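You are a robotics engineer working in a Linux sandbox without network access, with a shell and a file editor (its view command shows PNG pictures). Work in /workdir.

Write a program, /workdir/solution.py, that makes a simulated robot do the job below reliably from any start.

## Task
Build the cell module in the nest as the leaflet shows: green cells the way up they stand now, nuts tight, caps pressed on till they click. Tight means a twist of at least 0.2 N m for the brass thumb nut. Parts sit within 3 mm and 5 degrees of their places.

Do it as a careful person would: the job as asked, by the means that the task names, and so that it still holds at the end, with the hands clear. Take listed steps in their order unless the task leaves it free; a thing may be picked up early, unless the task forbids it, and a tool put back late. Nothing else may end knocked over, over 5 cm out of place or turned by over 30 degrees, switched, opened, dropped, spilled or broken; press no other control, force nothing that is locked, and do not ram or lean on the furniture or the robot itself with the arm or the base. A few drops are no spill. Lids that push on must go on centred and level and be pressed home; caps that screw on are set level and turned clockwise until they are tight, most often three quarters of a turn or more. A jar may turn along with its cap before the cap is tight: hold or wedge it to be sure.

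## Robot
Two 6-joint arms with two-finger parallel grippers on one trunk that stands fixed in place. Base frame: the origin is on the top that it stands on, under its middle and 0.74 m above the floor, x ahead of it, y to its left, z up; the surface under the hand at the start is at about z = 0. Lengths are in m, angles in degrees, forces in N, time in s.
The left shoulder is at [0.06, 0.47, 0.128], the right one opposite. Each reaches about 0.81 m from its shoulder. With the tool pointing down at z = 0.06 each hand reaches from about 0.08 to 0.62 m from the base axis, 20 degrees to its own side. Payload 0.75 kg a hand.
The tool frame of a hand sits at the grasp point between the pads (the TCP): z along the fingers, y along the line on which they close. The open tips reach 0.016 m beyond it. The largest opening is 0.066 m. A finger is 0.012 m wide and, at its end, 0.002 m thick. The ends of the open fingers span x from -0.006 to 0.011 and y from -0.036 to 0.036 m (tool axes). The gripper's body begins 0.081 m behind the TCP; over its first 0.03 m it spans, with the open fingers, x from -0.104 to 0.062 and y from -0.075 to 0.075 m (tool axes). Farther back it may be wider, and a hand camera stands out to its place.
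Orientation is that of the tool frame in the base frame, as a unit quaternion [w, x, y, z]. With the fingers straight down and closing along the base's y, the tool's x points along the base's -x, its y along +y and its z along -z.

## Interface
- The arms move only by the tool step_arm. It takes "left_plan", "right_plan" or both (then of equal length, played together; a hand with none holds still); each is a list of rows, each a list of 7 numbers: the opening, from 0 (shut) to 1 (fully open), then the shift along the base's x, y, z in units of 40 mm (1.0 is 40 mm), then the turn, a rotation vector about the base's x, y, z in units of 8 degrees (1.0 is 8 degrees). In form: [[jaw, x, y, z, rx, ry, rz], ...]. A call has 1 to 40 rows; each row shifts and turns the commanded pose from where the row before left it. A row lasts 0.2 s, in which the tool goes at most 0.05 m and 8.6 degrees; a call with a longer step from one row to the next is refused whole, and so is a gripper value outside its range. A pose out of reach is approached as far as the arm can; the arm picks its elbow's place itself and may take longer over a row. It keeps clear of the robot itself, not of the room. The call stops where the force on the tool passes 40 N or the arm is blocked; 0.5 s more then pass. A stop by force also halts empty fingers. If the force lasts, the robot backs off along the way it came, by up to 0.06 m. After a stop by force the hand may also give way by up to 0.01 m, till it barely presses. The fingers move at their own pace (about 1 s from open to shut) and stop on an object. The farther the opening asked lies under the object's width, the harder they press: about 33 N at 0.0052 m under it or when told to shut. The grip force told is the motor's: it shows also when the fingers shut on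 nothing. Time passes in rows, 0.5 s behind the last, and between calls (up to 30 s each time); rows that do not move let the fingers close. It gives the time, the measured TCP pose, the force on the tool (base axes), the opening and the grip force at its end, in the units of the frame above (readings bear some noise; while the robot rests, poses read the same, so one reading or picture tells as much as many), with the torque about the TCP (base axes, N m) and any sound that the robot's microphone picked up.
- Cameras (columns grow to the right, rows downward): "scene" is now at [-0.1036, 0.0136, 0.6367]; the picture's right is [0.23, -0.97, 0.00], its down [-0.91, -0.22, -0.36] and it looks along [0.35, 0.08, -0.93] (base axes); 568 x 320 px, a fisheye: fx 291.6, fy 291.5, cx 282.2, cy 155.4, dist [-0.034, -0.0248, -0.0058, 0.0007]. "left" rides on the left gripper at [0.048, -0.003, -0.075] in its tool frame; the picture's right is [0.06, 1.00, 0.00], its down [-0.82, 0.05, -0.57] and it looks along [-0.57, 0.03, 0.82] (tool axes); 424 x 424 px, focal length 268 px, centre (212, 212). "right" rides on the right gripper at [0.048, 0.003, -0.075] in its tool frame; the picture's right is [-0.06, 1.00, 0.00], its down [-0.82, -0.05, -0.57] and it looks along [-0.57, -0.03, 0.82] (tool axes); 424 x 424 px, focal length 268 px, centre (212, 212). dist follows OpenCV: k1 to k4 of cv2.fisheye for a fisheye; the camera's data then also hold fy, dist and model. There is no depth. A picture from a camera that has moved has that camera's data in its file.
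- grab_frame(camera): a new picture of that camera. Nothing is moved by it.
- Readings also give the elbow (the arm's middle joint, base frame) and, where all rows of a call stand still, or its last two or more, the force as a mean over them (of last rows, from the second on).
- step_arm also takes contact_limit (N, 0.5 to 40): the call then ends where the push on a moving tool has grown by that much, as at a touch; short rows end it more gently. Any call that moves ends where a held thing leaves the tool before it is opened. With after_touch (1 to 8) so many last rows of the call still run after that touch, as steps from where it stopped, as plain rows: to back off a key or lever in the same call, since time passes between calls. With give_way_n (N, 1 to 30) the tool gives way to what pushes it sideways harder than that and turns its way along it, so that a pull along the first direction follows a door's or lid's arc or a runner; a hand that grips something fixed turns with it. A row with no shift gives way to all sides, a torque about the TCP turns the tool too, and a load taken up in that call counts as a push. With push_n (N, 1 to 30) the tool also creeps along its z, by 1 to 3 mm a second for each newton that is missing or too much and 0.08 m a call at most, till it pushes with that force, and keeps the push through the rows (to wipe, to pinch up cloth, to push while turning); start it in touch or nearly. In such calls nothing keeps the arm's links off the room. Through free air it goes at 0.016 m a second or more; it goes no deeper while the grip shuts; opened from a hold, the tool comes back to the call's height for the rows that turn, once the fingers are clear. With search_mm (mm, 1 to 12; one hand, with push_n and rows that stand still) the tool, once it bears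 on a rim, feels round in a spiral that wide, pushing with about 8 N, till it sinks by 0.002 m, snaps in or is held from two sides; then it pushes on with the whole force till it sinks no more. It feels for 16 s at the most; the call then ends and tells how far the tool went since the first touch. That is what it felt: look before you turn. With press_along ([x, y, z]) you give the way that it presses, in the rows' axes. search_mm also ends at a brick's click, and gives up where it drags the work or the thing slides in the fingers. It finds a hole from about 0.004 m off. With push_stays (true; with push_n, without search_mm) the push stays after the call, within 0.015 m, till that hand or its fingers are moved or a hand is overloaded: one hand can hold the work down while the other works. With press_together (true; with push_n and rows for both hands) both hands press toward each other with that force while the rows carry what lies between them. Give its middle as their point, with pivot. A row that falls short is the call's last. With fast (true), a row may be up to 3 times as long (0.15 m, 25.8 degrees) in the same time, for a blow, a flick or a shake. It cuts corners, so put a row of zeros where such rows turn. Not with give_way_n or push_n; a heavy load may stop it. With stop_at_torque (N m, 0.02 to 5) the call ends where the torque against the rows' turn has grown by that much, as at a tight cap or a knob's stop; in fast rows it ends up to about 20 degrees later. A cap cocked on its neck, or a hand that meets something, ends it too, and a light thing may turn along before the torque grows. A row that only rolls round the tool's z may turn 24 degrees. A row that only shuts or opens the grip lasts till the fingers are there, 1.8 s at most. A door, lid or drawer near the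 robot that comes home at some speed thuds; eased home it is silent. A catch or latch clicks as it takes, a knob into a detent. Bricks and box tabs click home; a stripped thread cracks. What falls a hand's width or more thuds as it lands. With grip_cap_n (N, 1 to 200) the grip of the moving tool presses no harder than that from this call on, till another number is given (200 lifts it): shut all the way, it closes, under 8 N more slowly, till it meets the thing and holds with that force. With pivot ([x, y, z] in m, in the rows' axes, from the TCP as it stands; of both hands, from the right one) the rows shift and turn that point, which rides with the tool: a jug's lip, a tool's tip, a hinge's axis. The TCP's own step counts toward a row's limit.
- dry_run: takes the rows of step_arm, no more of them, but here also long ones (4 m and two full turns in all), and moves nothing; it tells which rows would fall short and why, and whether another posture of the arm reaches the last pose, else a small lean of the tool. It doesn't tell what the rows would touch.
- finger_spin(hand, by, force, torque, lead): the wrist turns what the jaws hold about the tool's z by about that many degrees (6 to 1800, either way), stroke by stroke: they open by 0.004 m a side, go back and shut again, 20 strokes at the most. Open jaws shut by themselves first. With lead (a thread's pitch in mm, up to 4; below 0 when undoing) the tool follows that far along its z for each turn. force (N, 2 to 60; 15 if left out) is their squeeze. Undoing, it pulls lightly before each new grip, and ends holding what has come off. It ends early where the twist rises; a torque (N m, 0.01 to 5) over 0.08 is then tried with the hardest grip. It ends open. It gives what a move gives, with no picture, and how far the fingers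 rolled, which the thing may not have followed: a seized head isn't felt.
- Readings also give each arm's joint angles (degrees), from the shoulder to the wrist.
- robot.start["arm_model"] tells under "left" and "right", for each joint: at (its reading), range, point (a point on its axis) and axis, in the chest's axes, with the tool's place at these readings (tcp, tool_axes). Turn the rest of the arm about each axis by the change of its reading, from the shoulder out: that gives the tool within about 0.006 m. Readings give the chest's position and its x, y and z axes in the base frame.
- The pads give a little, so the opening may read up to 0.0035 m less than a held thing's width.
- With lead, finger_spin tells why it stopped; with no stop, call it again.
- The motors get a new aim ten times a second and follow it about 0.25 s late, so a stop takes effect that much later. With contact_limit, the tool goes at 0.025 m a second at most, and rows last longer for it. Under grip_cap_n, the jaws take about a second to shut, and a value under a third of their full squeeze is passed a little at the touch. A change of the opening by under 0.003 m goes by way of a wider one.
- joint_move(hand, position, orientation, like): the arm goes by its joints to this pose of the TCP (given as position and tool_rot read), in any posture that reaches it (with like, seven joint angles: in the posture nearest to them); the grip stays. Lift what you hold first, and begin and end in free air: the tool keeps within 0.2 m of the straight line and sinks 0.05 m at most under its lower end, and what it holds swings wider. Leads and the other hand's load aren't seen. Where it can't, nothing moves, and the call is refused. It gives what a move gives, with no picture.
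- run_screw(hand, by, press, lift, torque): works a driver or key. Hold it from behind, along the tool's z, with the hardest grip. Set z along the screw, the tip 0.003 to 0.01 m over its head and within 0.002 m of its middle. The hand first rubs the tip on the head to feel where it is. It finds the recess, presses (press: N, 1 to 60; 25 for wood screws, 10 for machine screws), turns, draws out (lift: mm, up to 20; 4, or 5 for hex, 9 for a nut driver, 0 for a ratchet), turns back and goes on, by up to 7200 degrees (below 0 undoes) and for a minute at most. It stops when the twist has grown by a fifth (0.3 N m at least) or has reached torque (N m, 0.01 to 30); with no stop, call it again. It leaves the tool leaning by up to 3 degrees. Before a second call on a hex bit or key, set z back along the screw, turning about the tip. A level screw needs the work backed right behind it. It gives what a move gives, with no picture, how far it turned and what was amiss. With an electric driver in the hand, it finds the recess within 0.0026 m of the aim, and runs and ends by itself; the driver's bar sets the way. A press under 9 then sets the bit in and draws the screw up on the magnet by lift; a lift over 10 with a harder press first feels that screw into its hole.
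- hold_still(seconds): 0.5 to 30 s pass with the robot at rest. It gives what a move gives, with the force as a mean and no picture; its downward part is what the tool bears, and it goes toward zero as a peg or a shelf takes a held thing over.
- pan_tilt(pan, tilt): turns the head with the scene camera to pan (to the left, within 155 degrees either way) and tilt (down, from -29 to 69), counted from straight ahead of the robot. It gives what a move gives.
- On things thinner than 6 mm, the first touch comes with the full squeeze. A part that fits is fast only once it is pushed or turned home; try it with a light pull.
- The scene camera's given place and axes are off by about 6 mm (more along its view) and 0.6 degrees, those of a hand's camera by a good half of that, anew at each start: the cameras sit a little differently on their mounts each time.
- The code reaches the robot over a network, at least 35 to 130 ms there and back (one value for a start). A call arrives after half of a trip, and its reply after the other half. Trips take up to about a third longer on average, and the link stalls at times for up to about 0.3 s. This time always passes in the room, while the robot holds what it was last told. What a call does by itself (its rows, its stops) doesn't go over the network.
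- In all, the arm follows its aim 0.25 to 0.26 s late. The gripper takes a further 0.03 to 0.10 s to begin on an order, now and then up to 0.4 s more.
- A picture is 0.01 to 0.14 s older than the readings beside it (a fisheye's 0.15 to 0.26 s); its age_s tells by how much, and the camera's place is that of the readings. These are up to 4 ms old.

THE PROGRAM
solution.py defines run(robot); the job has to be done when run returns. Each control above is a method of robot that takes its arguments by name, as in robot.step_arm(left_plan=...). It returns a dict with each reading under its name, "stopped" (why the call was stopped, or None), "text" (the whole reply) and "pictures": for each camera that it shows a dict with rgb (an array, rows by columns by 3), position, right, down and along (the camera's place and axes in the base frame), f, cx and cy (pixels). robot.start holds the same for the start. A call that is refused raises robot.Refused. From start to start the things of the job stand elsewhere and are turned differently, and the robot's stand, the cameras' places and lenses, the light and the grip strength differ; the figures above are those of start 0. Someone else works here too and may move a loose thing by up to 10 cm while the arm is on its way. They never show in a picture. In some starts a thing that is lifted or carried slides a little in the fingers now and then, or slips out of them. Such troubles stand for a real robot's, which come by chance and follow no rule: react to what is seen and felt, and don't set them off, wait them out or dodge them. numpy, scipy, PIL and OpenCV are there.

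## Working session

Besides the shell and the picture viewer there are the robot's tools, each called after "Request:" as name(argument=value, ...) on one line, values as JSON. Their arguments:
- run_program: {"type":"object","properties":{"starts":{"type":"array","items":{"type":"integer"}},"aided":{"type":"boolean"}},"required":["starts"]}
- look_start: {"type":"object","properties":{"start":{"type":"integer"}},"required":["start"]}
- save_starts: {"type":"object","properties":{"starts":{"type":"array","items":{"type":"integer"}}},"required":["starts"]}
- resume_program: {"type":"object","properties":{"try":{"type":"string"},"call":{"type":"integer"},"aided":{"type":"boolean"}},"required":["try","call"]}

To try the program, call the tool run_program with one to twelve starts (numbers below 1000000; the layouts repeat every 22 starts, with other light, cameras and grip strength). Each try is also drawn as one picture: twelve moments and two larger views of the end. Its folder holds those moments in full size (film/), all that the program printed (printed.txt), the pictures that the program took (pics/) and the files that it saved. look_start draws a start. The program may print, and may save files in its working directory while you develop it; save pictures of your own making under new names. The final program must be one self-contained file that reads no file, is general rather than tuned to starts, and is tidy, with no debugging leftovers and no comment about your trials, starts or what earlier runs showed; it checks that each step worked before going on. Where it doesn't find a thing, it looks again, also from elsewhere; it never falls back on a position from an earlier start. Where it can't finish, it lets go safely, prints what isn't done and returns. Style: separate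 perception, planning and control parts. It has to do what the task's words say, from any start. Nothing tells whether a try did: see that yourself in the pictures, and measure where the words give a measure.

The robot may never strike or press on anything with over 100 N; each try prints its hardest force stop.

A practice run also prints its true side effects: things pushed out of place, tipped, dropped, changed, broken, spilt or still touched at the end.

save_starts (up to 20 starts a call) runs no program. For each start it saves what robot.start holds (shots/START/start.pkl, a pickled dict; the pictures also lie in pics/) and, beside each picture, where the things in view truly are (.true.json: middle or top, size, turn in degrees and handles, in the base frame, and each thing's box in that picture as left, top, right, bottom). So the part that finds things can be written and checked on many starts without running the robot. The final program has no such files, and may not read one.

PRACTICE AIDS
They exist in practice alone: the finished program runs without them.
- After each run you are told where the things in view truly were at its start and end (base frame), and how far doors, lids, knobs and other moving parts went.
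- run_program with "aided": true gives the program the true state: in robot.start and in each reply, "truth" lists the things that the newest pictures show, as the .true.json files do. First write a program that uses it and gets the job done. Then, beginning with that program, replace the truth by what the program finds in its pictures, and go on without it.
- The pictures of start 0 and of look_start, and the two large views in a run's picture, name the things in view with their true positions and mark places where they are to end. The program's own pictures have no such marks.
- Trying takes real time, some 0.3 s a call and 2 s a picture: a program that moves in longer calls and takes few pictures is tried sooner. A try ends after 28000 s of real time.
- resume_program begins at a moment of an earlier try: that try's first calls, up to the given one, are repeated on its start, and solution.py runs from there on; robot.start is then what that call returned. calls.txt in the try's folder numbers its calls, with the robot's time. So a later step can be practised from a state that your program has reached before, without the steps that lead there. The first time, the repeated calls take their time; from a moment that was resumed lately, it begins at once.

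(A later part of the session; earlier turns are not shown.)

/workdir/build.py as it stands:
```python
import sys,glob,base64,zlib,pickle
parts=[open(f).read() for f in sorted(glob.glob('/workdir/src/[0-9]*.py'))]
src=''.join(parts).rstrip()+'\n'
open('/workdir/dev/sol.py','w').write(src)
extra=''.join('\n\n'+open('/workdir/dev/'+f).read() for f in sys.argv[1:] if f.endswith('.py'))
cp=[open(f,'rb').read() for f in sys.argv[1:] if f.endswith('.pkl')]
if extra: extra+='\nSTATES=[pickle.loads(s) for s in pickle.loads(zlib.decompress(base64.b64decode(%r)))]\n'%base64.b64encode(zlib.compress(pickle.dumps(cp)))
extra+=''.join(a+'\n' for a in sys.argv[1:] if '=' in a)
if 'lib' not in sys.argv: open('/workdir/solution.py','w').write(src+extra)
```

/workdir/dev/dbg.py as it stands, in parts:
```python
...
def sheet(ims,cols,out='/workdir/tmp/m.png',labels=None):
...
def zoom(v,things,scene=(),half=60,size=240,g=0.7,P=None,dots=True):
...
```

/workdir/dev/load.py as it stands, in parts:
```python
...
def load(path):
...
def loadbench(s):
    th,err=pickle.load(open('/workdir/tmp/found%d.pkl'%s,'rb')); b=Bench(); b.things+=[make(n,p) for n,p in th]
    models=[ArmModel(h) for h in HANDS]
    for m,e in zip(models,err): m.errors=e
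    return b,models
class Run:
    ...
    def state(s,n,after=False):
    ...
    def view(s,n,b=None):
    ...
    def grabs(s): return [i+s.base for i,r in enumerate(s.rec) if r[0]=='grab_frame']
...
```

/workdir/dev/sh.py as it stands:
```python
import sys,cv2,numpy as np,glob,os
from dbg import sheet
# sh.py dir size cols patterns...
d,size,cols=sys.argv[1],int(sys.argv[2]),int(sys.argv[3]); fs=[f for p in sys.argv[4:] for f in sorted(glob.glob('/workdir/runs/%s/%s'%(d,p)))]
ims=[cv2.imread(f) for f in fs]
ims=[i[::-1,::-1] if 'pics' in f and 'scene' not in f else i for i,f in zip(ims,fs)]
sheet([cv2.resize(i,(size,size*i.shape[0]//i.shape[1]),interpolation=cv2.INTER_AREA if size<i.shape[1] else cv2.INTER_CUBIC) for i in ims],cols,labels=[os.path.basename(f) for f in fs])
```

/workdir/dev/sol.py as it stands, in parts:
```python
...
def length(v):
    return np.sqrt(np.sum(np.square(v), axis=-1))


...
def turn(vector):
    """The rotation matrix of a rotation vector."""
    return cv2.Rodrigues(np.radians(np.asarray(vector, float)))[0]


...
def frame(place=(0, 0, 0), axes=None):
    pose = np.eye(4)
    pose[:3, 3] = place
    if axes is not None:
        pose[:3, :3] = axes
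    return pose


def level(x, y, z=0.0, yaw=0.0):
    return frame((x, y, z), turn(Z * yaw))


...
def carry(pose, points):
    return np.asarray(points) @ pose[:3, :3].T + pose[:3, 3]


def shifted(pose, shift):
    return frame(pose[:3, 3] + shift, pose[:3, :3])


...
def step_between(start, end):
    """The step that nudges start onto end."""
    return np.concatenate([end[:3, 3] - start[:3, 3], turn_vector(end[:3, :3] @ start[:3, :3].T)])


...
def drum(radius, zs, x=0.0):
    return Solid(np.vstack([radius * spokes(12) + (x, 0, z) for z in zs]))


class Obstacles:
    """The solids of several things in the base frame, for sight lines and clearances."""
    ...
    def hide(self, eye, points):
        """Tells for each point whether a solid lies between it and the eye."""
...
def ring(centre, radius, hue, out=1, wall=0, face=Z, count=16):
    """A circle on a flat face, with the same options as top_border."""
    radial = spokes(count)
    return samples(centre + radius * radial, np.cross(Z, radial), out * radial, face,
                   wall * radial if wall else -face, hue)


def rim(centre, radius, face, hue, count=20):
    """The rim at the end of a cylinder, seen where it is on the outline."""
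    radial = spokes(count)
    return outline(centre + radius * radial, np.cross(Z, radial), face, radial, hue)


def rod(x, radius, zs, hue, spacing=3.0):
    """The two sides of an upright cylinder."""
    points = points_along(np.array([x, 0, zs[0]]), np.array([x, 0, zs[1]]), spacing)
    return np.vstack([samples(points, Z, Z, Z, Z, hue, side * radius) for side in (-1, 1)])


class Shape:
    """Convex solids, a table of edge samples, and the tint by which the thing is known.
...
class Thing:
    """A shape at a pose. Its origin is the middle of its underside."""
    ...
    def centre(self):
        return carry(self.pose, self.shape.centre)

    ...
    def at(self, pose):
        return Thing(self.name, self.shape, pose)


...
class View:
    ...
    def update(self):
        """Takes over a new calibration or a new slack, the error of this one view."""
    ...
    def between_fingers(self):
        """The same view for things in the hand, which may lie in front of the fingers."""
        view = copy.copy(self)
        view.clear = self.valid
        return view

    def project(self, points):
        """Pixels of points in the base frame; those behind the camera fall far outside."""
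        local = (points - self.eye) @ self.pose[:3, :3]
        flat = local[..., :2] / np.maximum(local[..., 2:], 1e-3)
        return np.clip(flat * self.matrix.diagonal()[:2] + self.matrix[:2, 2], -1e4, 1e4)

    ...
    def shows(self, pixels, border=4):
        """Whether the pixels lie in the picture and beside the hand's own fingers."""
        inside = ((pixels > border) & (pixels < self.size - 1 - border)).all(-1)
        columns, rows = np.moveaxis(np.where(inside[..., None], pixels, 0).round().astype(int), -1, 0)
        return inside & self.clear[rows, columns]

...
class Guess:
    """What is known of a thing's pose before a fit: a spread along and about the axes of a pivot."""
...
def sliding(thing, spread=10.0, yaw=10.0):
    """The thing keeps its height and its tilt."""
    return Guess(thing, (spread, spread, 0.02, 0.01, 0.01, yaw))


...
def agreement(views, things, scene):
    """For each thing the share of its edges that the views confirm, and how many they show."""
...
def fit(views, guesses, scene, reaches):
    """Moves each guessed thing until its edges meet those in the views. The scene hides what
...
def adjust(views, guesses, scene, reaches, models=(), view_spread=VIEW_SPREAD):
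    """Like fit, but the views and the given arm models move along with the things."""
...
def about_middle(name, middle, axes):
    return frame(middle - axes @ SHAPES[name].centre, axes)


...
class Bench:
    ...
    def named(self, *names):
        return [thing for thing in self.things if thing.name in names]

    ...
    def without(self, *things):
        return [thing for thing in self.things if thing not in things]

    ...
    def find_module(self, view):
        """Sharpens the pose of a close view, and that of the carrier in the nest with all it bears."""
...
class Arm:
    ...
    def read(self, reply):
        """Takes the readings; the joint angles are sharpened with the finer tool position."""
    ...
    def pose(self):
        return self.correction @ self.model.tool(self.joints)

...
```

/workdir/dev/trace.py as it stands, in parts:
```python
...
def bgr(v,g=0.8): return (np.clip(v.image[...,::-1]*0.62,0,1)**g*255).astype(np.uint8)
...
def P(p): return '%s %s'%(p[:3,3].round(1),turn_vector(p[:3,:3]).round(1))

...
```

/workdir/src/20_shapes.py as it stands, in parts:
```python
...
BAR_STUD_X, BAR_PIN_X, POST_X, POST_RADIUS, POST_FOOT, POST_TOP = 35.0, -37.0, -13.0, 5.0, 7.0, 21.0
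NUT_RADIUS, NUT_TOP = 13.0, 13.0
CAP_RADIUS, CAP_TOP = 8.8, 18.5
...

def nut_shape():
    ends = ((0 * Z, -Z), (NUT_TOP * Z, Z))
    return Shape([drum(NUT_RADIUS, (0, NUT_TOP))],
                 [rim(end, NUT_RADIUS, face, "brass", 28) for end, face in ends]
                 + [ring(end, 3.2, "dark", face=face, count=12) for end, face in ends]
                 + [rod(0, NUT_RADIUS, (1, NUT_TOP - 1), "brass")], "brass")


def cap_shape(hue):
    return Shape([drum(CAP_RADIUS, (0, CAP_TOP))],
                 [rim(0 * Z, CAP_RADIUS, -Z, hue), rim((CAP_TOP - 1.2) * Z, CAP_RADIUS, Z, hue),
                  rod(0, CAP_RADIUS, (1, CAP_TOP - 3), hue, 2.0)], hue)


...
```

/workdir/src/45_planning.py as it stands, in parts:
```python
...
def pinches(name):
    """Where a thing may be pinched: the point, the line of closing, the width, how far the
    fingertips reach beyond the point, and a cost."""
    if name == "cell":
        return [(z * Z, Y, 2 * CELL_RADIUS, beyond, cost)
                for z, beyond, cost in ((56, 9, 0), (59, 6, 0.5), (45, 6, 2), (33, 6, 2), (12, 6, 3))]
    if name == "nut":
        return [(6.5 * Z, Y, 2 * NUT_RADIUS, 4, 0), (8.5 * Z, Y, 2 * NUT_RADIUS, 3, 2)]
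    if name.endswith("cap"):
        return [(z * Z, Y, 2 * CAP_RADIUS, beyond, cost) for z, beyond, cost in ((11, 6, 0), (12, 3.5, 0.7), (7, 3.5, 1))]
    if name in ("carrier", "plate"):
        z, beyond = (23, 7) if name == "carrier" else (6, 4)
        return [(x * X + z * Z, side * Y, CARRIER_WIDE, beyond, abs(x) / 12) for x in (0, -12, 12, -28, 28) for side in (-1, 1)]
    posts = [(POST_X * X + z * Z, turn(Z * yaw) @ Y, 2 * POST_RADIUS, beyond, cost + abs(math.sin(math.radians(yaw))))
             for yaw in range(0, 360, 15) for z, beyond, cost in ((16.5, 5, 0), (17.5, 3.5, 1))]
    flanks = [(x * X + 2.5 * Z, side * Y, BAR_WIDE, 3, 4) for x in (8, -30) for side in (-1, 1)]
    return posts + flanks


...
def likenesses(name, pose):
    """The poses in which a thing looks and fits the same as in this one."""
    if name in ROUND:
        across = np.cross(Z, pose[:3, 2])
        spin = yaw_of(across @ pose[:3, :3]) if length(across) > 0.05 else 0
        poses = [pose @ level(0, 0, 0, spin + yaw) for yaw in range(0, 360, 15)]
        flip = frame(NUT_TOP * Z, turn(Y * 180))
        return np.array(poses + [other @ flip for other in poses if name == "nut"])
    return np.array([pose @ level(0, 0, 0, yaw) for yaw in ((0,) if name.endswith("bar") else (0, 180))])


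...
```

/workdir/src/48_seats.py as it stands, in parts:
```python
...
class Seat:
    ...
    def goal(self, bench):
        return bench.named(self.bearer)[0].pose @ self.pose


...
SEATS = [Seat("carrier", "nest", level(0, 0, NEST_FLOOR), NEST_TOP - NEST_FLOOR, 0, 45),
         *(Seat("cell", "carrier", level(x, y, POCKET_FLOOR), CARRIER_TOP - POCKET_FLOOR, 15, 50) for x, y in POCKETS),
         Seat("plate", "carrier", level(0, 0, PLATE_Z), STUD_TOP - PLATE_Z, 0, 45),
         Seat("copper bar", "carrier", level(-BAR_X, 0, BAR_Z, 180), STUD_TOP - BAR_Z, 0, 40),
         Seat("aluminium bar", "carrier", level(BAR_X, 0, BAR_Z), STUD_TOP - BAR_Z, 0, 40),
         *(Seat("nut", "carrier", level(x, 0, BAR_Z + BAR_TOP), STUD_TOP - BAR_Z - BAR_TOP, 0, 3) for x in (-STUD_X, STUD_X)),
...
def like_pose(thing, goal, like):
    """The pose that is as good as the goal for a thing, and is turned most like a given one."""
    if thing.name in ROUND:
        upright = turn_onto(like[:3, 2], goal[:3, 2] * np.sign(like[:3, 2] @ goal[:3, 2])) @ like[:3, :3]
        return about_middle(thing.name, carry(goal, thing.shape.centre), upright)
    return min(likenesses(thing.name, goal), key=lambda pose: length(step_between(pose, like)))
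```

```bash
cd /workdir; d=$(ls -d runs/020*); echo $d; cut -c1-330 $d/log.txt; cat $d/printed.txt | tail
```

```text
runs/020_start8
[414] CHECKPOINT 16 cpu 0
[414] PLAN nut left cost 0.70 final [369.6 125.2  16.2] [107.1 139.5   0.8] lean 4 0 grip [-0.   0.  -5.5] [0. 0. 0.] open 40 40
[419]   confirm nut True 0.39 [-0.62  0.67  0.32  0.25 -0.25  0.1 ]
[427]   sight 0.40 moved [  1.98   0.41   0.06   0.04 -11.63  -0.03] slack [-0.45 -0.6   1.27] off [-0.98  3.2  57.37 -9.6  -5.46 -0.05]
[428]     bring [-1.93  0.87 26.65 -0.18 -0.13  0.15] [-8.3 13.1 -4. ]
[429]   sight 0.55 moved [  1.25   0.26   0.09   0.03 -11.8    0.  ] slack [-0.06 -0.47  1.27] off [ -1.91   1.9   26.91 -10.54  -6.04   0.2 ]
[430]     bring [-0.32 -0.34 19.96  0.13 -0.   -0.27] [-8.6 13.9 -3.2]
[430] inhand [3.7 0.7 4.5] [  0.1 -23.2  -0. ]
[431]   >> step_arm stopped in row 4 (left hand): the force on the tool changed by as much as w
[431]     bring [ 0.55 -0.46 13.33 -0.05  0.08 -0.  ] [-0.7  2.6 -1.1]
[432]     bring [ 0.21  0.25 13.5   0.19  0.14 -0.03] [ 1.8 -2.3  2. ]
[433]   sight 0.44 moved [-0.73 -0.59 -2.99 -0.11 11.56 -0.04] slack [ 0.17 -0.46  1.09] off [ 0.7  -1.73 15.79 10.22  5.92  0.01]
[434]   >> finger_spin ('', ['fingers rolled: 150.0', 'strokes: 2', 'stopped: the grip shut on nothing'])
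[434] spin [   6.58   -5.46   13.48  -10.94   33.38 -111.26] 0.2 [ 2.5 -4.2  0.7] [  60.02   35.57   61.76    3.91  103.6  -115.75] 665.8 the grip shut on nothing
[439] CHECKPOINT 17 cpu 4
[439] PLAN nut right cost 0.02 final [ 196.  -218.6   15.5] [-123.2  125.6    5.9] lean 5 0 grip [-0.   0.  -5.5] [0. 0. 0.] open 40 40
[442]   confirm nut True 0.69 [-0.32 -0.5  -0.69  0.45  0.34  0.13]
[450]   sight 0.76 moved [-0.51  0.19  0.3  -0.04  1.23 -0.01] slack [-0.05  1.79  2.19] off [ 1.29 -0.09 58.38 -1.51  0.72 -0.18]
[451]     bring [ 1.16  1.44 27.17  0.03 -0.05  0.18] [5.2 9.8 2. ]
[452]   sight 0.75 moved [-0.22  0.04  0.44 -0.01  0.63 -0.  ] slack [-0.25  1.43  1.68] off [ 1.23  1.35 26.2  -0.58  0.2   0.22]
[453]     bring [ 0.29  0.97 19.45 -0.35  0.06  0.22] [ 8.  12.2  0.2]
[454]     bring [ 0.32  0.94 18.6  -0.13 -0.06  0.03] [ 7.4 13.1 -0.4]
[455]     bring [ 0.35  0.95 18.62  0.06 -0.16 -0.01] [ 8.2 13.8  0.4]
[455] inhand [0.7 0.2 6.8] [-0.1  2.2 -0. ]
[456]     bring [0.31 1.97 9.29 0.56 0.14 0.3 ] [0.1 2.4 6.6]
[457]   sight 0.81 moved [ 0.07 -0.06 -0.12 -0.03 -1.37  0.01] slack [-0.32  1.19  1.46] off [ 0.28  1.75  9.19  1.8  -0.47  0.22]
[458]   >> finger_spin ('', ['fingers rolled: 363.0', 'strokes: 6'])
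[458] spin [   1.36    2.03   10.31    2.31    3.4  -148.36] 65.9 [-1.1 -1.9 -0.4] [ 60.07  17.78  88.1   -0.71  74.03 147.13] 760.5 None
[460]   >> finger_spin ('', ['fingers rolled: 361.0', 'strokes: 4'])
[460] spin [   1.63    0.36   -3.      0.88    2.75 -169.95] 65.69999999999999 [1.7 2.3 2.5] [ 59.85  19.09  88.73  -0.45  73.31 168.39] 834.0 None
[462]   >> finger_spin ('', ['fingers rolled: 0.0', 'strokes: 0', 'stopped: the grip shut on nothing'])
[462] spin [  -5.31   -0.73   -5.86   -1.2     2.01 -125.17] 45.0 [-4.9 -5.3  3.3] [ 60.12  19.49  88.68   0.38  74.48 123.6 ] 873.9 the grip shut on nothing
[467] CHECKPOINT 18 cpu 7
[467] PLAN black cap right cost 0.07 final [ 364.3 -198.    -0. ] [-0. -0. 45.] lean 8 7 grip [ 1.2  0.  21.2] [  0.  172.5   0. ] open 32 32
[469]   confirm black cap True 0.59 [-0.61 -0.45  0.    0.   -0.   -0.  ]
[477]   sight 0.50 moved [-1.77  0.18  2.82 -0.05 -6.64  0.  ] slack [-0.69 -0.73  1.12] off [-0.6   0.75 54.45  6.04 -1.35  0.15]
[478]     bring [ 1.52 -1.15 26.4  -0.19 -0.23 -0.23] [ -9.  -19.3  -5.2]
[479]   sight 0.45 moved [-0.12  0.12  0.    0.03 -0.1  -0.01] slack [-0.23 -0.01  1.13] off [ 1.67  0.08 26.54  0.11 -0.11 -0.32]
[480]     bring [ 0.36  0.19 18.89 -0.14  0.2   0.  ] [ 9.9 24.4  4.2]
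[480] inhand [ 1.3  0.3 22.2] [  -0.  -179.3    0. ]
[481]     bring [-0.58  1.6   2.56  0.39 -0.12  0.32] [ 8.1 17.5  6.5]
[482]   sight 0.55 moved [ 0.14 -0.23 -0.23 -0.07  0.83  0.02] slack [-0.14  0.01  1.16] off [-0.15  1.36  2.83 -0.41  0.06  0.42]
[483] push 8 [ 0.21  1.94  2.33  0.42 -0.35  0.41] [ 5.7 13.6 11.4]
[484]   sight 0.50 moved [ 0.06 -0.03 -0.08 -0.03  0.24  0.  ] slack [-0.22  0.    1.12] off [ 0.07  1.83  2.33  0.18 -0.21  0.39]
[485]   >> step_arm ('', ['heard: snap'])
[485] push 15 [ 0.31  2.72  2.1   1.28 -0.68  0.38] [ 3.4  7.7 18.4]
[486]   sight 0.52 moved [-0.09 -0.04 -0.08 -0.06 -0.34  0.01] slack [-0.28  0.01  1.03] off [ 0.35  2.82  2.12  1.64 -0.73  0.37]
[487] push 25 [ 1.05  4.89 -2.    2.68 -1.16  0.52] [ 0.3  2.3 25.8]
[488]   sight 0.42 moved [ 1.05  0.14 -2.54 -0.02  4.04 -0.01] slack [-0.19  0.01  0.96] off [ 0.64  3.73  0.38 -1.22 -0.1   0.52]
[493] CHECKPOINT 19 cpu 10
[493] PLAN red cap right cost 0.00 final [117.8  30.4   0. ] [ 0.  0. 75.] lean 0 0 grip [ 2.5  0.  21. ] [  0. 180.   0.] open 32 32
[495]   confirm red cap True 0.70 [ 0.52  0.24 -0.    0.   -0.    0.  ]
[503]   sight 0.67 moved [ 0.22  0.23  0.23  0.07 -2.51  0.01] slack [-0.57  0.18  0.96] off [-0.47 -0.72 55.91  1.61 -1.06 -0.06]
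[504]     bring [-0.11  0.07 27.5   0.01  0.09  0.06] [0.2 1.6 4.3]
[505]   sight 0.65 moved [-0.11  0.06 -0.24  0.03 -0.86  0.01] slack [-0.25  0.21  0.95] off [ 0.01  0.33 27.71  0.78 -0.24  0.05]
[506]     bring [ 0.76 -0.83 21.55 -0.16 -0.17  0.11] [ -6.6 -12.8  -3.5]
[507]     bring [ 0.03  0.79 18.19  0.01  0.12 -0.28] [1.6 3.6 4.4]
[507] inhand [ 2.7  0.3 19.4] [ -0.  176.4   0.2]
[508]   >> step_arm ('', ['heard: snap'])
[508]     bring [ 0.73  1.09  3.03  0.42 -0.25  0.11] [ 3.4  7.1 15.1]
[509]   sight 0.73 moved [-0.06 -0.02 -0.06 -0.   -0.72 -0.  ] slack [ 0.02 -0.13  0.88] off [ 1.03  0.8   3.    1.05 -0.53  0.01]
[510] push 8 [ 1.    0.84  2.91  1.1  -0.55  0.02] [ 2.5  5.4 13.9]
[511]   sight 0.68 moved [-0.06 -0.03 -0.03  0.02 -0.35  0.  ] slack [ 0.08 -0.1   1.02] off [ 1.15  0.91  3.07  1.4  -0.75 -0.01]
[512] push 15 [ 1.4   1.35  3.11  1.79 -0.97 -0.01] [ 2.3  3.3 18.2]
[513]   sight 0.64 moved [ 0.02  0.03 -0.04 -0.05 -0.05 -0.01] slack [-0.   -0.13  0.95] off [ 1.29  1.31  3.08  1.86 -0.96 -0.  ]
[514] push 25 [ 2.29  3.35 -1.82  2.97 -1.48  0.19] [-0.3 -0.2 23.2]
[515]   sight 0.71 moved [ -0.34   0.11   3.21  -0.08 -11.49  -0.03] slack [ 0.08 -0.31  1.09] off [ 2.44  3.52 -4.87 12.99 -7.15  0.22]
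[520] CHECKPOINT 19 cpu 15
```

```bash
cd /workdir/dev && python sh.py 020_start8 400 4 'o0419*' 'o042*' 'o043*' 'o045[27]*' 'o0459*' 'o046[1-7]*'
```

```text
(no output)
```

View /workdir/tmp/m.png

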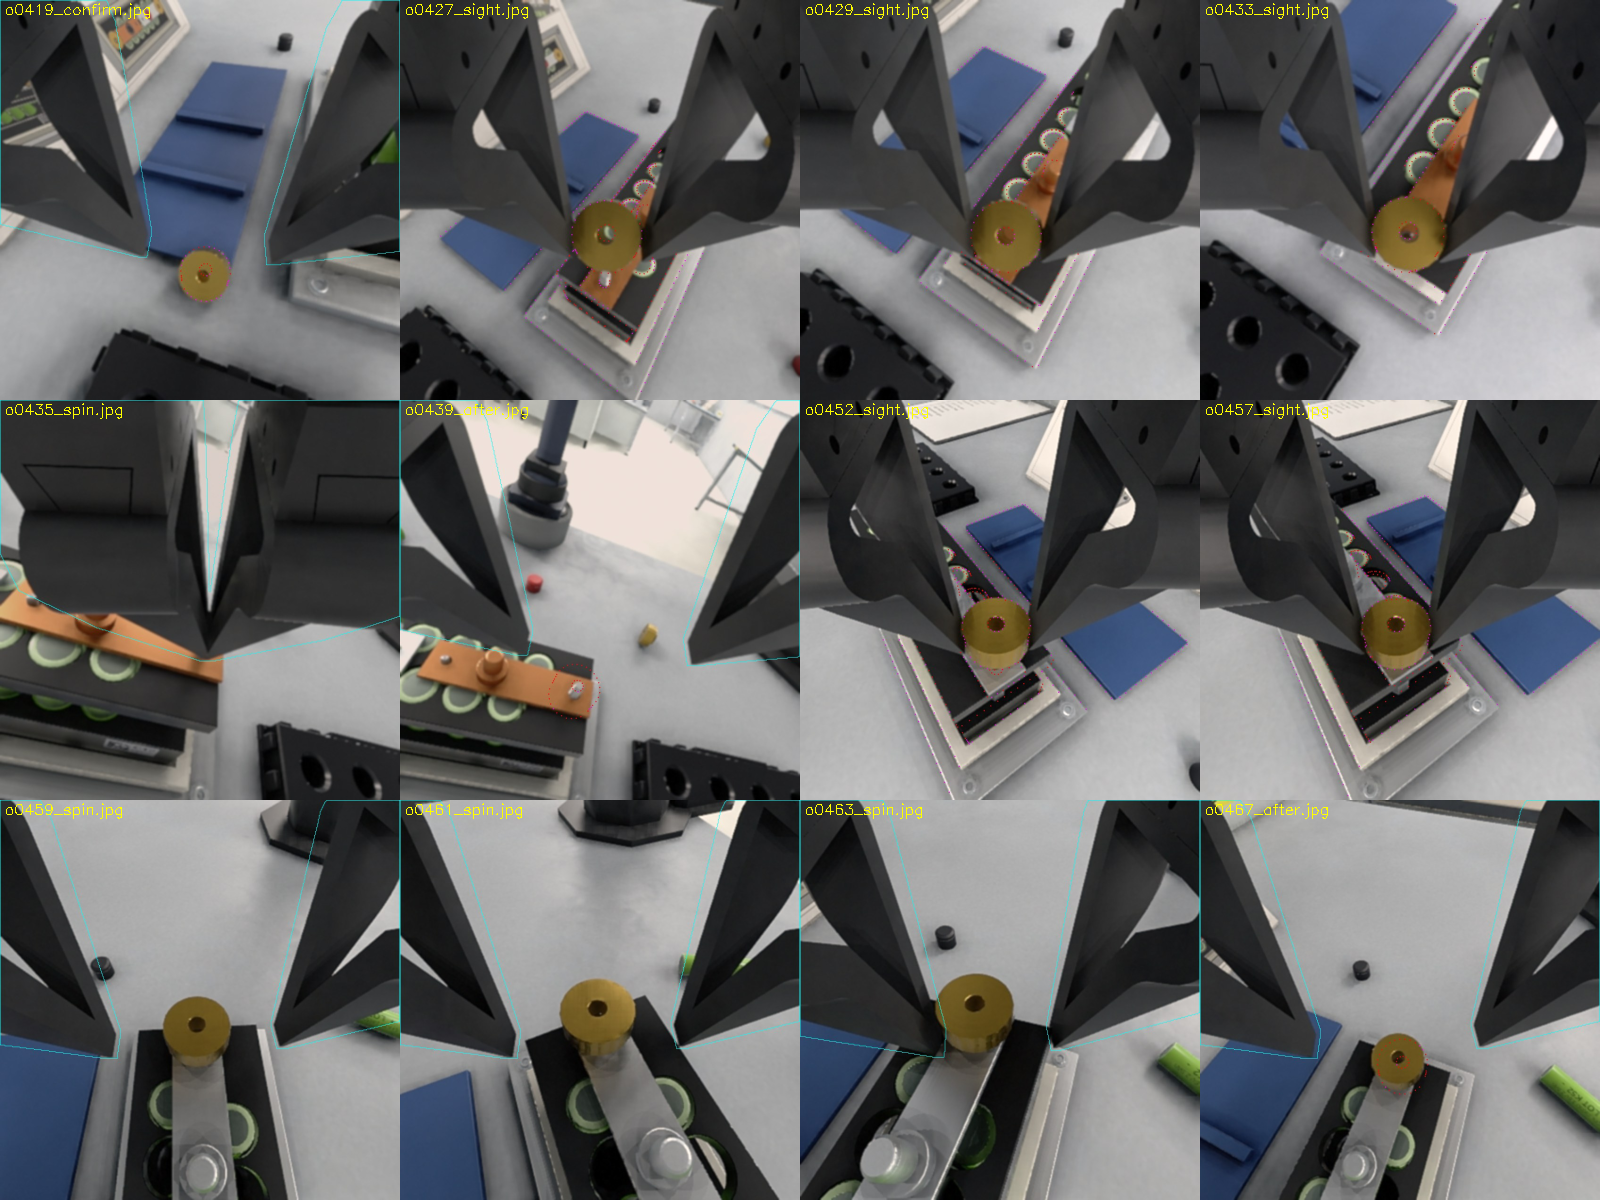

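```bash
cd /workdir/dev && python - <<'E'
from load import *
r=Run('020_start8'); b=r.state(467)
print(r.rec[458-r.base][2]['text'][-700:])
nut=b.bench.module[17]; goal=nut.pose; ims=[]
for n in (459,461,463,467,484,513):
    v=r.view(n,b); b.bench.find_module(v)
    res=[]
    for h in (0,3,6,9,12):
        t=nut.at(shifted(goal,Z*h)); fit([v],[Guess(t,(.5,.5,5,3,3,1))],b.bench.without(nut),(9,6,4,3,2,2)); res.append((agreement([v],[t],b.bench.without(nut))[0][0],t))
    s,t=max(res,key=lambda x:x[0]); print(n,round(s,2),step_between(goal,t.pose),'tool',step_between(goal,v.tool)[:3],v.slack)
    ims.append(zoom(v,[t],b.bench.without(nut),half=30,size=380))
sheet(ims,3)
E
```

```text
n force: [0.43, -0.12, 0.19]
left_torque: [-0.01, 0.01, -0.02]
left_width: 0.066
left_grip_force: 0.1
left_joint angles: [-2.4, -30.6, 0.0, 112.4, 3.9, 96.0, -1.8]
left_elbow: [-0.0386, 0.4686, 0.418]
right_position: [0.2802, -0.0924, 0.1135]
right_tool_rot: [0.006, 0.688, 0.726, 0.002]
right_wrist_force: [-1.1, -1.9, -0.4]
right_mean force: [-0.81, -0.58, 0.92]
right_torque: [0.18, 0.0, -0.02]
right_width: 0.0659
right_grip_force: 0.1
right_joint angles: [60.1, 17.8, 0.0, 88.1, -0.7, 74.0, 147.1]
right_elbow: [0.1361, -0.3401, 0.3932]
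chest position: [0.0, 0.0, 0.128]
chest axes: [[1.0, 0.0, 0.0], [0.0, 1.0, 0.0], [0.0, 0.0, 1.0]]
head pan, tilt: [0.0, 61.9]
fingers rolled: 363.0
strokes: 6
459 0.67 [ 0.76  0.06  7.47  1.18 -3.91 -0.  ] tool [ 1.08  1.05 17.69] [-0.26  0.79  1.92 -0.    0.15  0.03]
461 0.62 [ 0.59 -0.55  6.08 -1.25 -2.05 -0.  ] tool [ 1.39 -0.68  2.68] [-0.39  0.41  0.24  0.04 -0.04  0.06]
463 0.16 [ 0.2   0.15  8.46  1.17 -0.38 -0.  ] tool [-5.17 -2.07  0.64] [-0.44  0.2   1.06 -0.02  0.12 -0.07]
467 0.72 [ 0.95  0.32  5.56  0.57 -3.03  0.  ] tool [ 1.48  0.65 49.32] [-1.    0.42  1.16  0.04  0.1   0.15]
484 0.0 [0. 0. 0. 0. 0. 0.] tool [  0.04 122.59  15.27] [-0.19  0.    1.12  0.13  0.13  0.01]
513 0.35 [ 0.58  0.65  8.47  1.34 -1.71 -0.  ] tool [ 3.26 52.17 13.26] [ 0.01 -0.19  0.95 -0.07  0.18 -0.  ]
```

View /workdir/tmp/m.png

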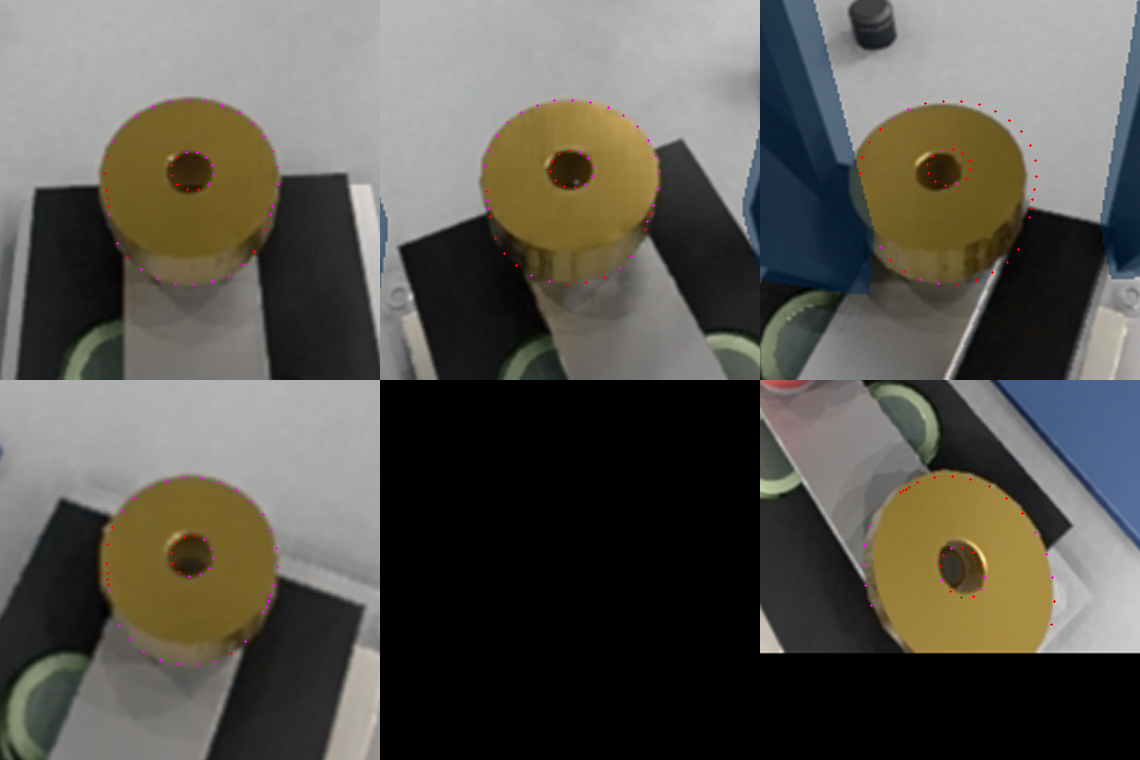

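```bash
cd /workdir/dev && python - <<'E'
from load import *
r=Run('020_start8'); b=r.state(414); ims=[]
nuts=b.bench.named('nut'); print([ (t.pose[:3,3],t.tilt) for t in nuts])
v=r.view(439,b)
im=bgr(v)[::-1,::-1]; ims.append(cv2.resize(im[225:275,238:288],(300,300),interpolation=cv2.INTER_CUBIC))
v=r.view(442,b); ims.append(zoom(v,[nuts[np.argmin([t.pose[1,3] for t in nuts])]],half=25,size=300,dots=False))
r=Run('017_start8'); b=r.state(79)
for t in b.bench.named('nut'):
    vs=[r.view(n,b) for n in r.grabs() if 6<n<79]
    vs=[v for v in vs if v.shows(v.project(t.centre))]
    vs.sort(key=lambda v:(v.eye-t.centre)[2]/length(v.eye-t.centre)+length(v.eye-t.centre)/600)
    ims+=[zoom(v,[t],half=25,size=300,dots=False) for v in vs[:5]]
sheet(ims,4)
E
```

```text
[(array([ 196.05, -217.4 ,    2.56]), np.float64(5.461639950501777)), (array([370.41, 124.7 ,   3.28]), np.float64(4.144288844688535))]
```

View /workdir/tmp/m.png

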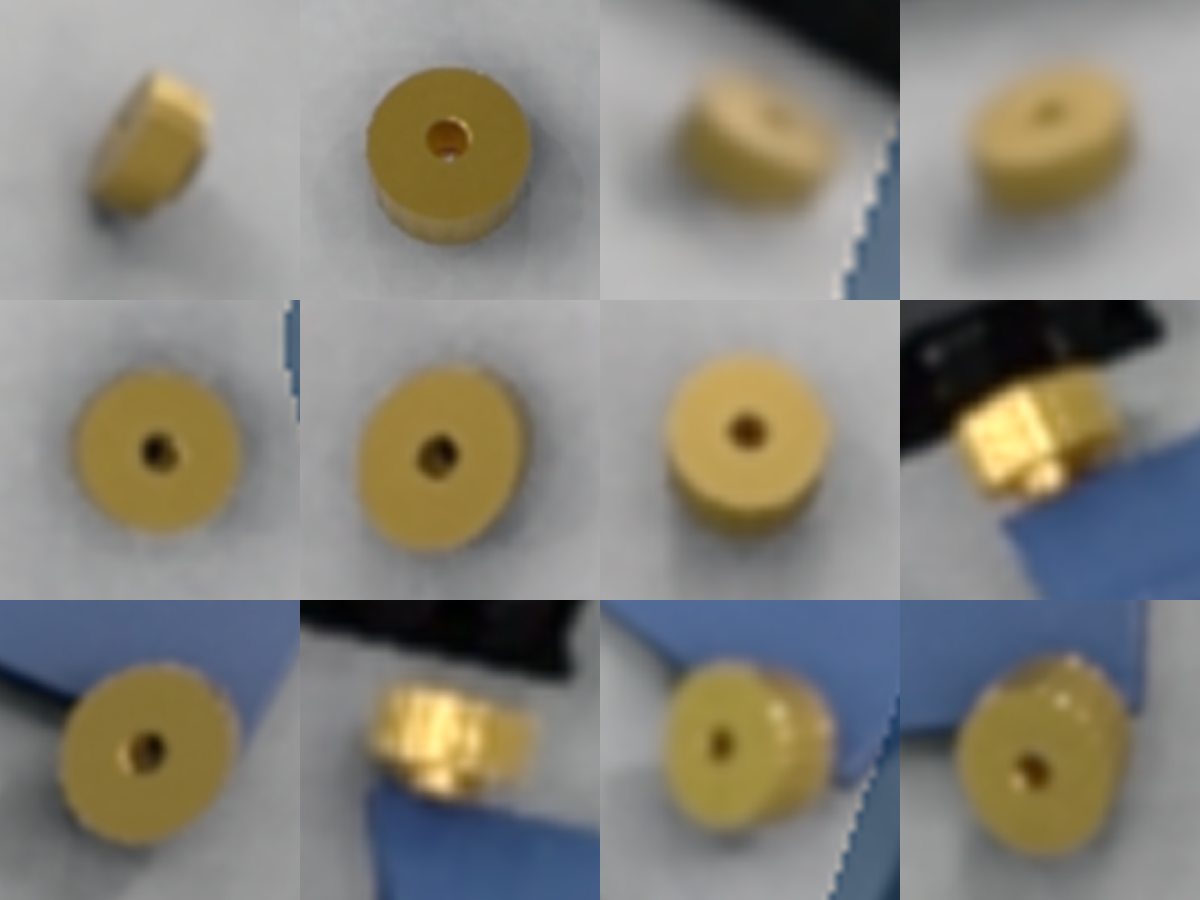

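```bash
cd /workdir/dev && cat f2.py par.sh; cat > n1.py <<'E'
from load import *
import sol
ims=[];lab=[]
for s in map(int,sys.argv[2:]):
    rig,views,truth=load(s); b,models=loadbench(s)
    for a,m in zip(rig.arms,models): a.model.errors=m.errors
    for v in views: v.update()
    for t in b.named(sys.argv[1]):
        vs=[v for v in views if v.model and v.shows(v.project(t.centre)) and not Obstacles(b.without(t)).hide(v.eye,t.centre[None])[0]]
        vs.sort(key=lambda v:(v.eye-t.centre)[2]/length(v.eye-t.centre)+length(v.eye-t.centre)/500)
        for v in vs[:2]: ims.append(zoom(v,[t],half=22,size=130,dots=False)); lab.append('%d z%.0f t%.0f'%(s,t.centre[2],t.tilt))
sheet(ims,12,labels=lab)
E
python n1.py nut $(seq 0 19)
```

```text
from load import *
TN={'carrier':'carrier','plate':'plate','cell':'green','copper bar':'copper','aluminium bar':'alumin'}
for s in map(int,sys.argv[1:]):
    rig,views,truth=load(s); t=time.time(); b=Bench(); models=[a.model for a in rig.arms]
    ok=b.find_nest(views[0]); out=['%s %.2f %.2f'%(ok,*[x.score for x in b.things[3:]])]
    out.append('cal %.2f'%b.calibrate(views[1:],models))
    adjust([views[0]],[sliding(m,.01,.01) for m in b.things[3:]],[],(4,3,2,2),view_spread=SCENE_SPREAD)
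    b.take_stock(views); e0=[m.errors.copy() for m in models]
    b.recalibrate(views[1:],models)
    out.append('slack %s'%np.std([v.slack for v in views[1:]],0))
    for name,(n,_) in STOCK.items():
        f=b.named(name); txt='%s %.2f'%(name[:4],min([x.score for x in f],default=0))
        if len(f)<n: txt+=' FEW%d'%len(f)
        if name in TN and f:
            T=np.array([u['centre'] for u in truth if TN[name] in u['name']])*1000
            c=np.array([carry(x.pose,(x.shape.corners.min(0)+x.shape.corners.max(0))/2) for x in f[:n]])
            e=length(c[:,None]-T).min(1).max()
            if e>11: txt+=' ERR%.0f'%e
        if name.endswith(('bar','cap')) and f and f[0].tilt>5: txt+=' t%.0f'%f[0].tilt
        out.append(txt)
    print(s,'%.0fs'%(time.time()-t),'; '.join(out),flush=True)
    pickle.dump(([(k.name,k.pose) for k in b.things[3:]],[m.errors for m in models]),open('../tmp/found%d.pkl'%s,'wb'))
#!/bin/bash
export OMP_NUM_THREADS=1 OPENBLAS_NUM_THREADS=1
python $1 0 1 2 3 4 5 6 7 8 9 > ../tmp/o1 2>&1 & python $1 10 11 12 13 14 15 16 17 18 19 > ../tmp/o2 2>&1; wait; cat ../tmp/o1 ../tmp/o2
```

View /workdir/tmp/m.png

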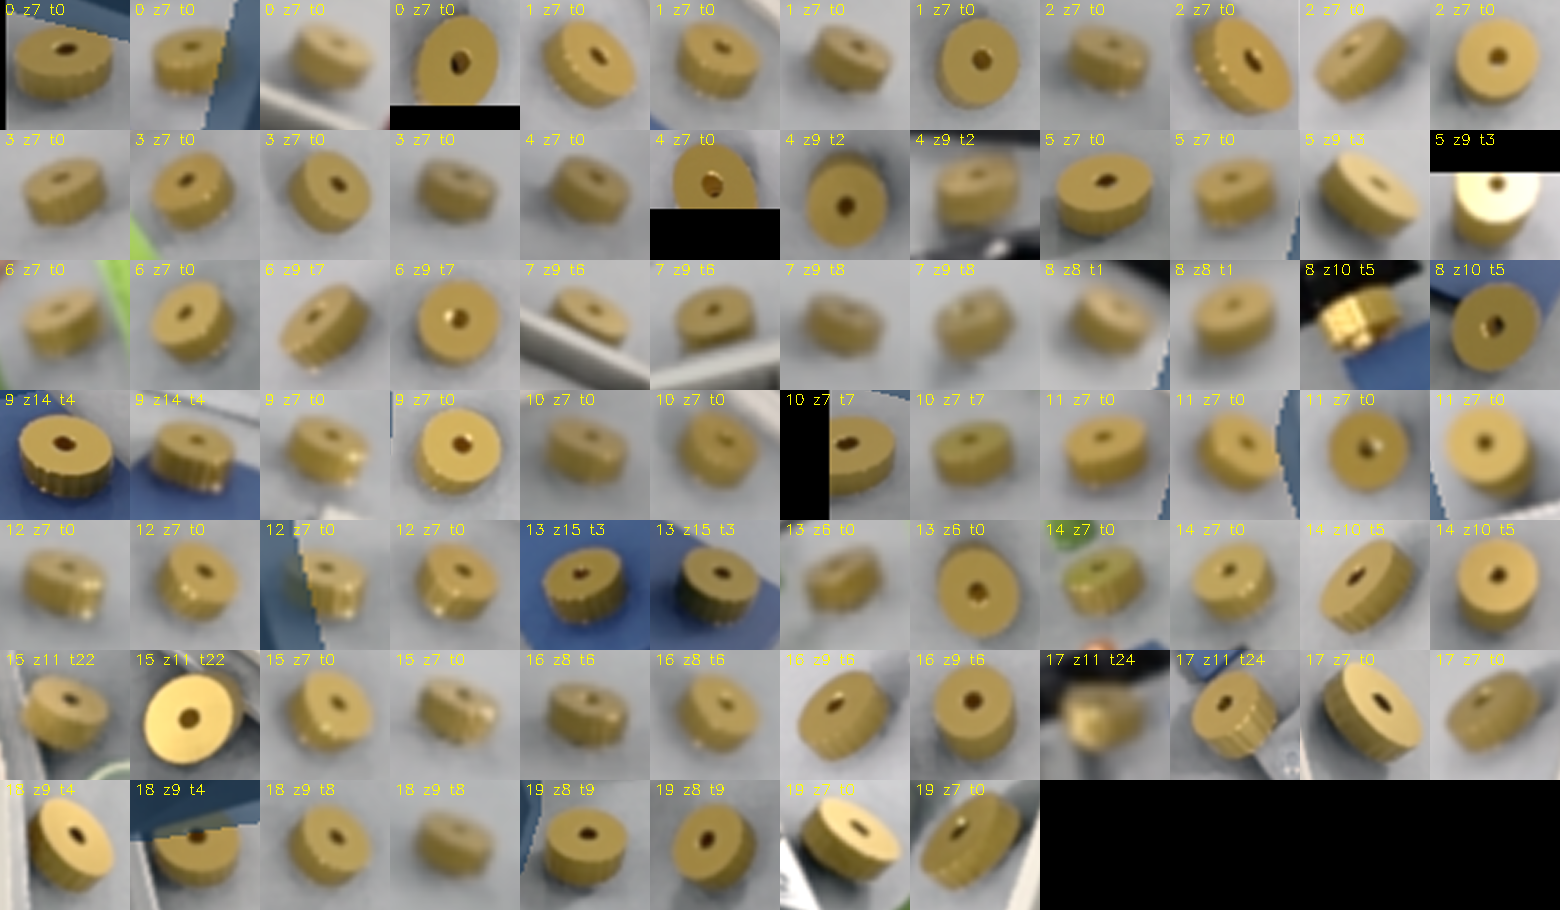

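```bash
cd /workdir/dev && cat > n2.py <<'E'
from load import *
def parts(R,z0,z1):
    solid=[drum(R,(z0,z1))]
    return {'top':Shape(solid,[rim(z1*Z,R,Z,'brass',40)]),'bot':Shape(solid,[rim(z0*Z,R,-Z,'brass',40)]),'rod':Shape(solid,[rod(0,R,(z0+1,z1-1),'brass',1.5)]),'hole':Shape(solid,[ring(z1*Z,3.2,'dark',count=16)])}
data=[]
for s in (0,1,2,3,5,6,10,11,12,14,16,18):
    rig,views,truth=load(s); b,models=loadbench(s)
    for a,m in zip(rig.arms,models): a.model.errors=m.errors
    for v in views: v.update()
    adjust(views[1:],[sliding(t,1,1) for t in b.named('nest','rest','cell','carrier') if t.tilt<1],b.things,(3,2,2))
    for t in b.named('nut'):
        if t.tilt<10 and t.centre[2]<11: data.append((t,[v for v in views[1:] if v.shows(v.project(t.centre))],b.without(t)))
from scipy.optimize import minimize
def score(p):
    R,z0,z1=p; P=parts(R,z0,z1); sh=Shape(P['top'].solids,[x.edges for x in P.values()]); tot=0;n=0
    for t,vs,sc in data:
        u=Thing('nut',sh,level(*t.pose[:2,3])); fit(vs,[sliding(u)],sc,(4,3,2,2)); a,k=agreement(vs,[u],sc); tot+=a[0]*k[0]; n+=k[0]
    return tot/n
for z0 in (2,3,4,5,6):
    print(z0,[round(score((13,z0,z1)),3) for z1 in (13,14,15,16,17)],flush=True)
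E
python n2.py
```

```text
2 [np.float64(0.728), np.float64(0.755), np.float64(0.707), np.float64(0.594), np.float64(0.489)]
3 [np.float64(0.789), np.float64(0.822), np.float64(0.775), np.float64(0.648), np.float64(0.539)]
4 [np.float64(0.823), np.float64(0.863), np.float64(0.825), np.float64(0.703), np.float64(0.577)]
5 [np.float64(0.817), np.float64(0.868), np.float64(0.838), np.float64(0.72), np.float64(0.597)]
6 [np.float64(0.781), np.float64(0.839), np.float64(0.814), np.float64(0.7), np.float64(0.571)]
```

```bash
cd /workdir && python - <<'E'
s=open('src/20_shapes.py').read()
s=s.replace("NUT_RADIUS, NUT_TOP = 13.0, 13.0","NUT_RADIUS, NUT_TOP, HUB_RADIUS, HUB_TOP = 13.0, 14.2, 6.0, 4.4")
a=s.index("def nut_shape"); b=s.index("def cap_shape")
s=s[:a]+'''def nut_shape():
    return Shape([drum(NUT_RADIUS, (HUB_TOP, NUT_TOP)), drum(HUB_RADIUS, (0, HUB_TOP))],
                 [rim(HUB_TOP * Z, NUT_RADIUS, -Z, "brass", 28), rim(NUT_TOP * Z, NUT_RADIUS, Z, "brass", 28),
                  ring(NUT_TOP * Z, 3.2, "dark", count=12), ring(0 * Z, 3.2, "dark", face=-Z, count=12),
                  rod(0, NUT_RADIUS, (HUB_TOP + 1, NUT_TOP - 1), "brass"), rim(0 * Z, HUB_RADIUS, -Z, "either", 12)], "brass")


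'''+s[b:]
open('src/20_shapes.py','w').write(s)
s=open('src/45_planning.py').read()
s=s.replace("return [(6.5 * Z, Y, 2 * NUT_RADIUS, 4, 0), (8.5 * Z, Y, 2 * NUT_RADIUS, 3, 2)]","return [(9 * Z, Y, 2 * NUT_RADIUS, 5, 0), (10 * Z, Y, 2 * NUT_RADIUS, 3.5, 1.5)]")
s=s.replace('''        poses = [pose @ level(0, 0, 0, spin + yaw) for yaw in range(0, 360, 15)]
        flip = frame(NUT_TOP * Z, turn(Y * 180))
        return np.array(poses + [other @ flip for other in poses if name == "nut"])
''','''        return np.array([pose @ level(0, 0, 0, spin + yaw) for yaw in range(0, 360, 15)])
''')
open('src/45_planning.py','w').write(s)
s=open('src/48_seats.py').read()
s=s.replace("goal[:3, 2] * np.sign(like[:3, 2] @ goal[:3, 2])) @ like[:3, :3]\n        return about_middle(thing.name, carry(goal, thing.shape.centre), upright)","goal[:3, 2]) @ like[:3, :3]\n        return frame(goal[:3, 3], upright)")
open('src/48_seats.py','w').write(s)
E
python build.py lib; cd dev; python - <<'E'
from load import *
r=Run('020_start8'); b=r.state(467)
nut=b.bench.module[17]; goal=SEATS[17].goal(b.bench); ims=[]
for n in (457,459,461,467,513):
    v=r.view(n,b); b.bench.find_module(v); v=v.between_fingers()
    res=[]
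    for h in (0,3,6,9,12):
        t=nut.at(shifted(goal,Z*h)); fit([v],[Guess(t,(1,1,5,1,1,1))],b.bench.without(nut),(9,6,4,3,2,2)); res.append((agreement([v],[t],b.bench.without(nut))[0][0],t))
    s,t=max(res,key=lambda x:x[0]); print(n,round(s,2),step_between(goal,t.pose),'tool',step_between(goal,v.tool)[:3],v.slack)
    ims.append(zoom(v,[t],b.bench.without(nut),half=30,size=380))
sheet(ims,3)
E
```

```text
457 0.78 [-0.67  0.4  10.21  0.23 -0.29  0.  ] tool [ 0.62  2.01 28.92] [-0.32  1.21  1.48 -0.26  0.17 -0.15]
459 0.62 [ 1.11  1.26  7.78 -0.5   0.12 -0.  ] tool [ 1.09  1.04 30.69] [-0.24  0.78  1.91 -0.    0.16  0.02]
461 0.6 [ 1.09  0.05  5.8  -0.55  0.32  0.  ] tool [ 1.39 -0.67 15.68] [-0.39  0.42  0.23  0.04 -0.04  0.05]
467 0.81 [ 0.83  1.51  6.96 -0.35  0.24  0.  ] tool [ 1.48  0.65 62.33] [-1.    0.41  1.17  0.04  0.1   0.16]
513 0.62 [ 0.47  1.21  8.86 -0.15  0.17 -0.  ] tool [ 3.26 52.15 26.27] [ 0.   -0.21  0.96 -0.07  0.18 -0.01]
```

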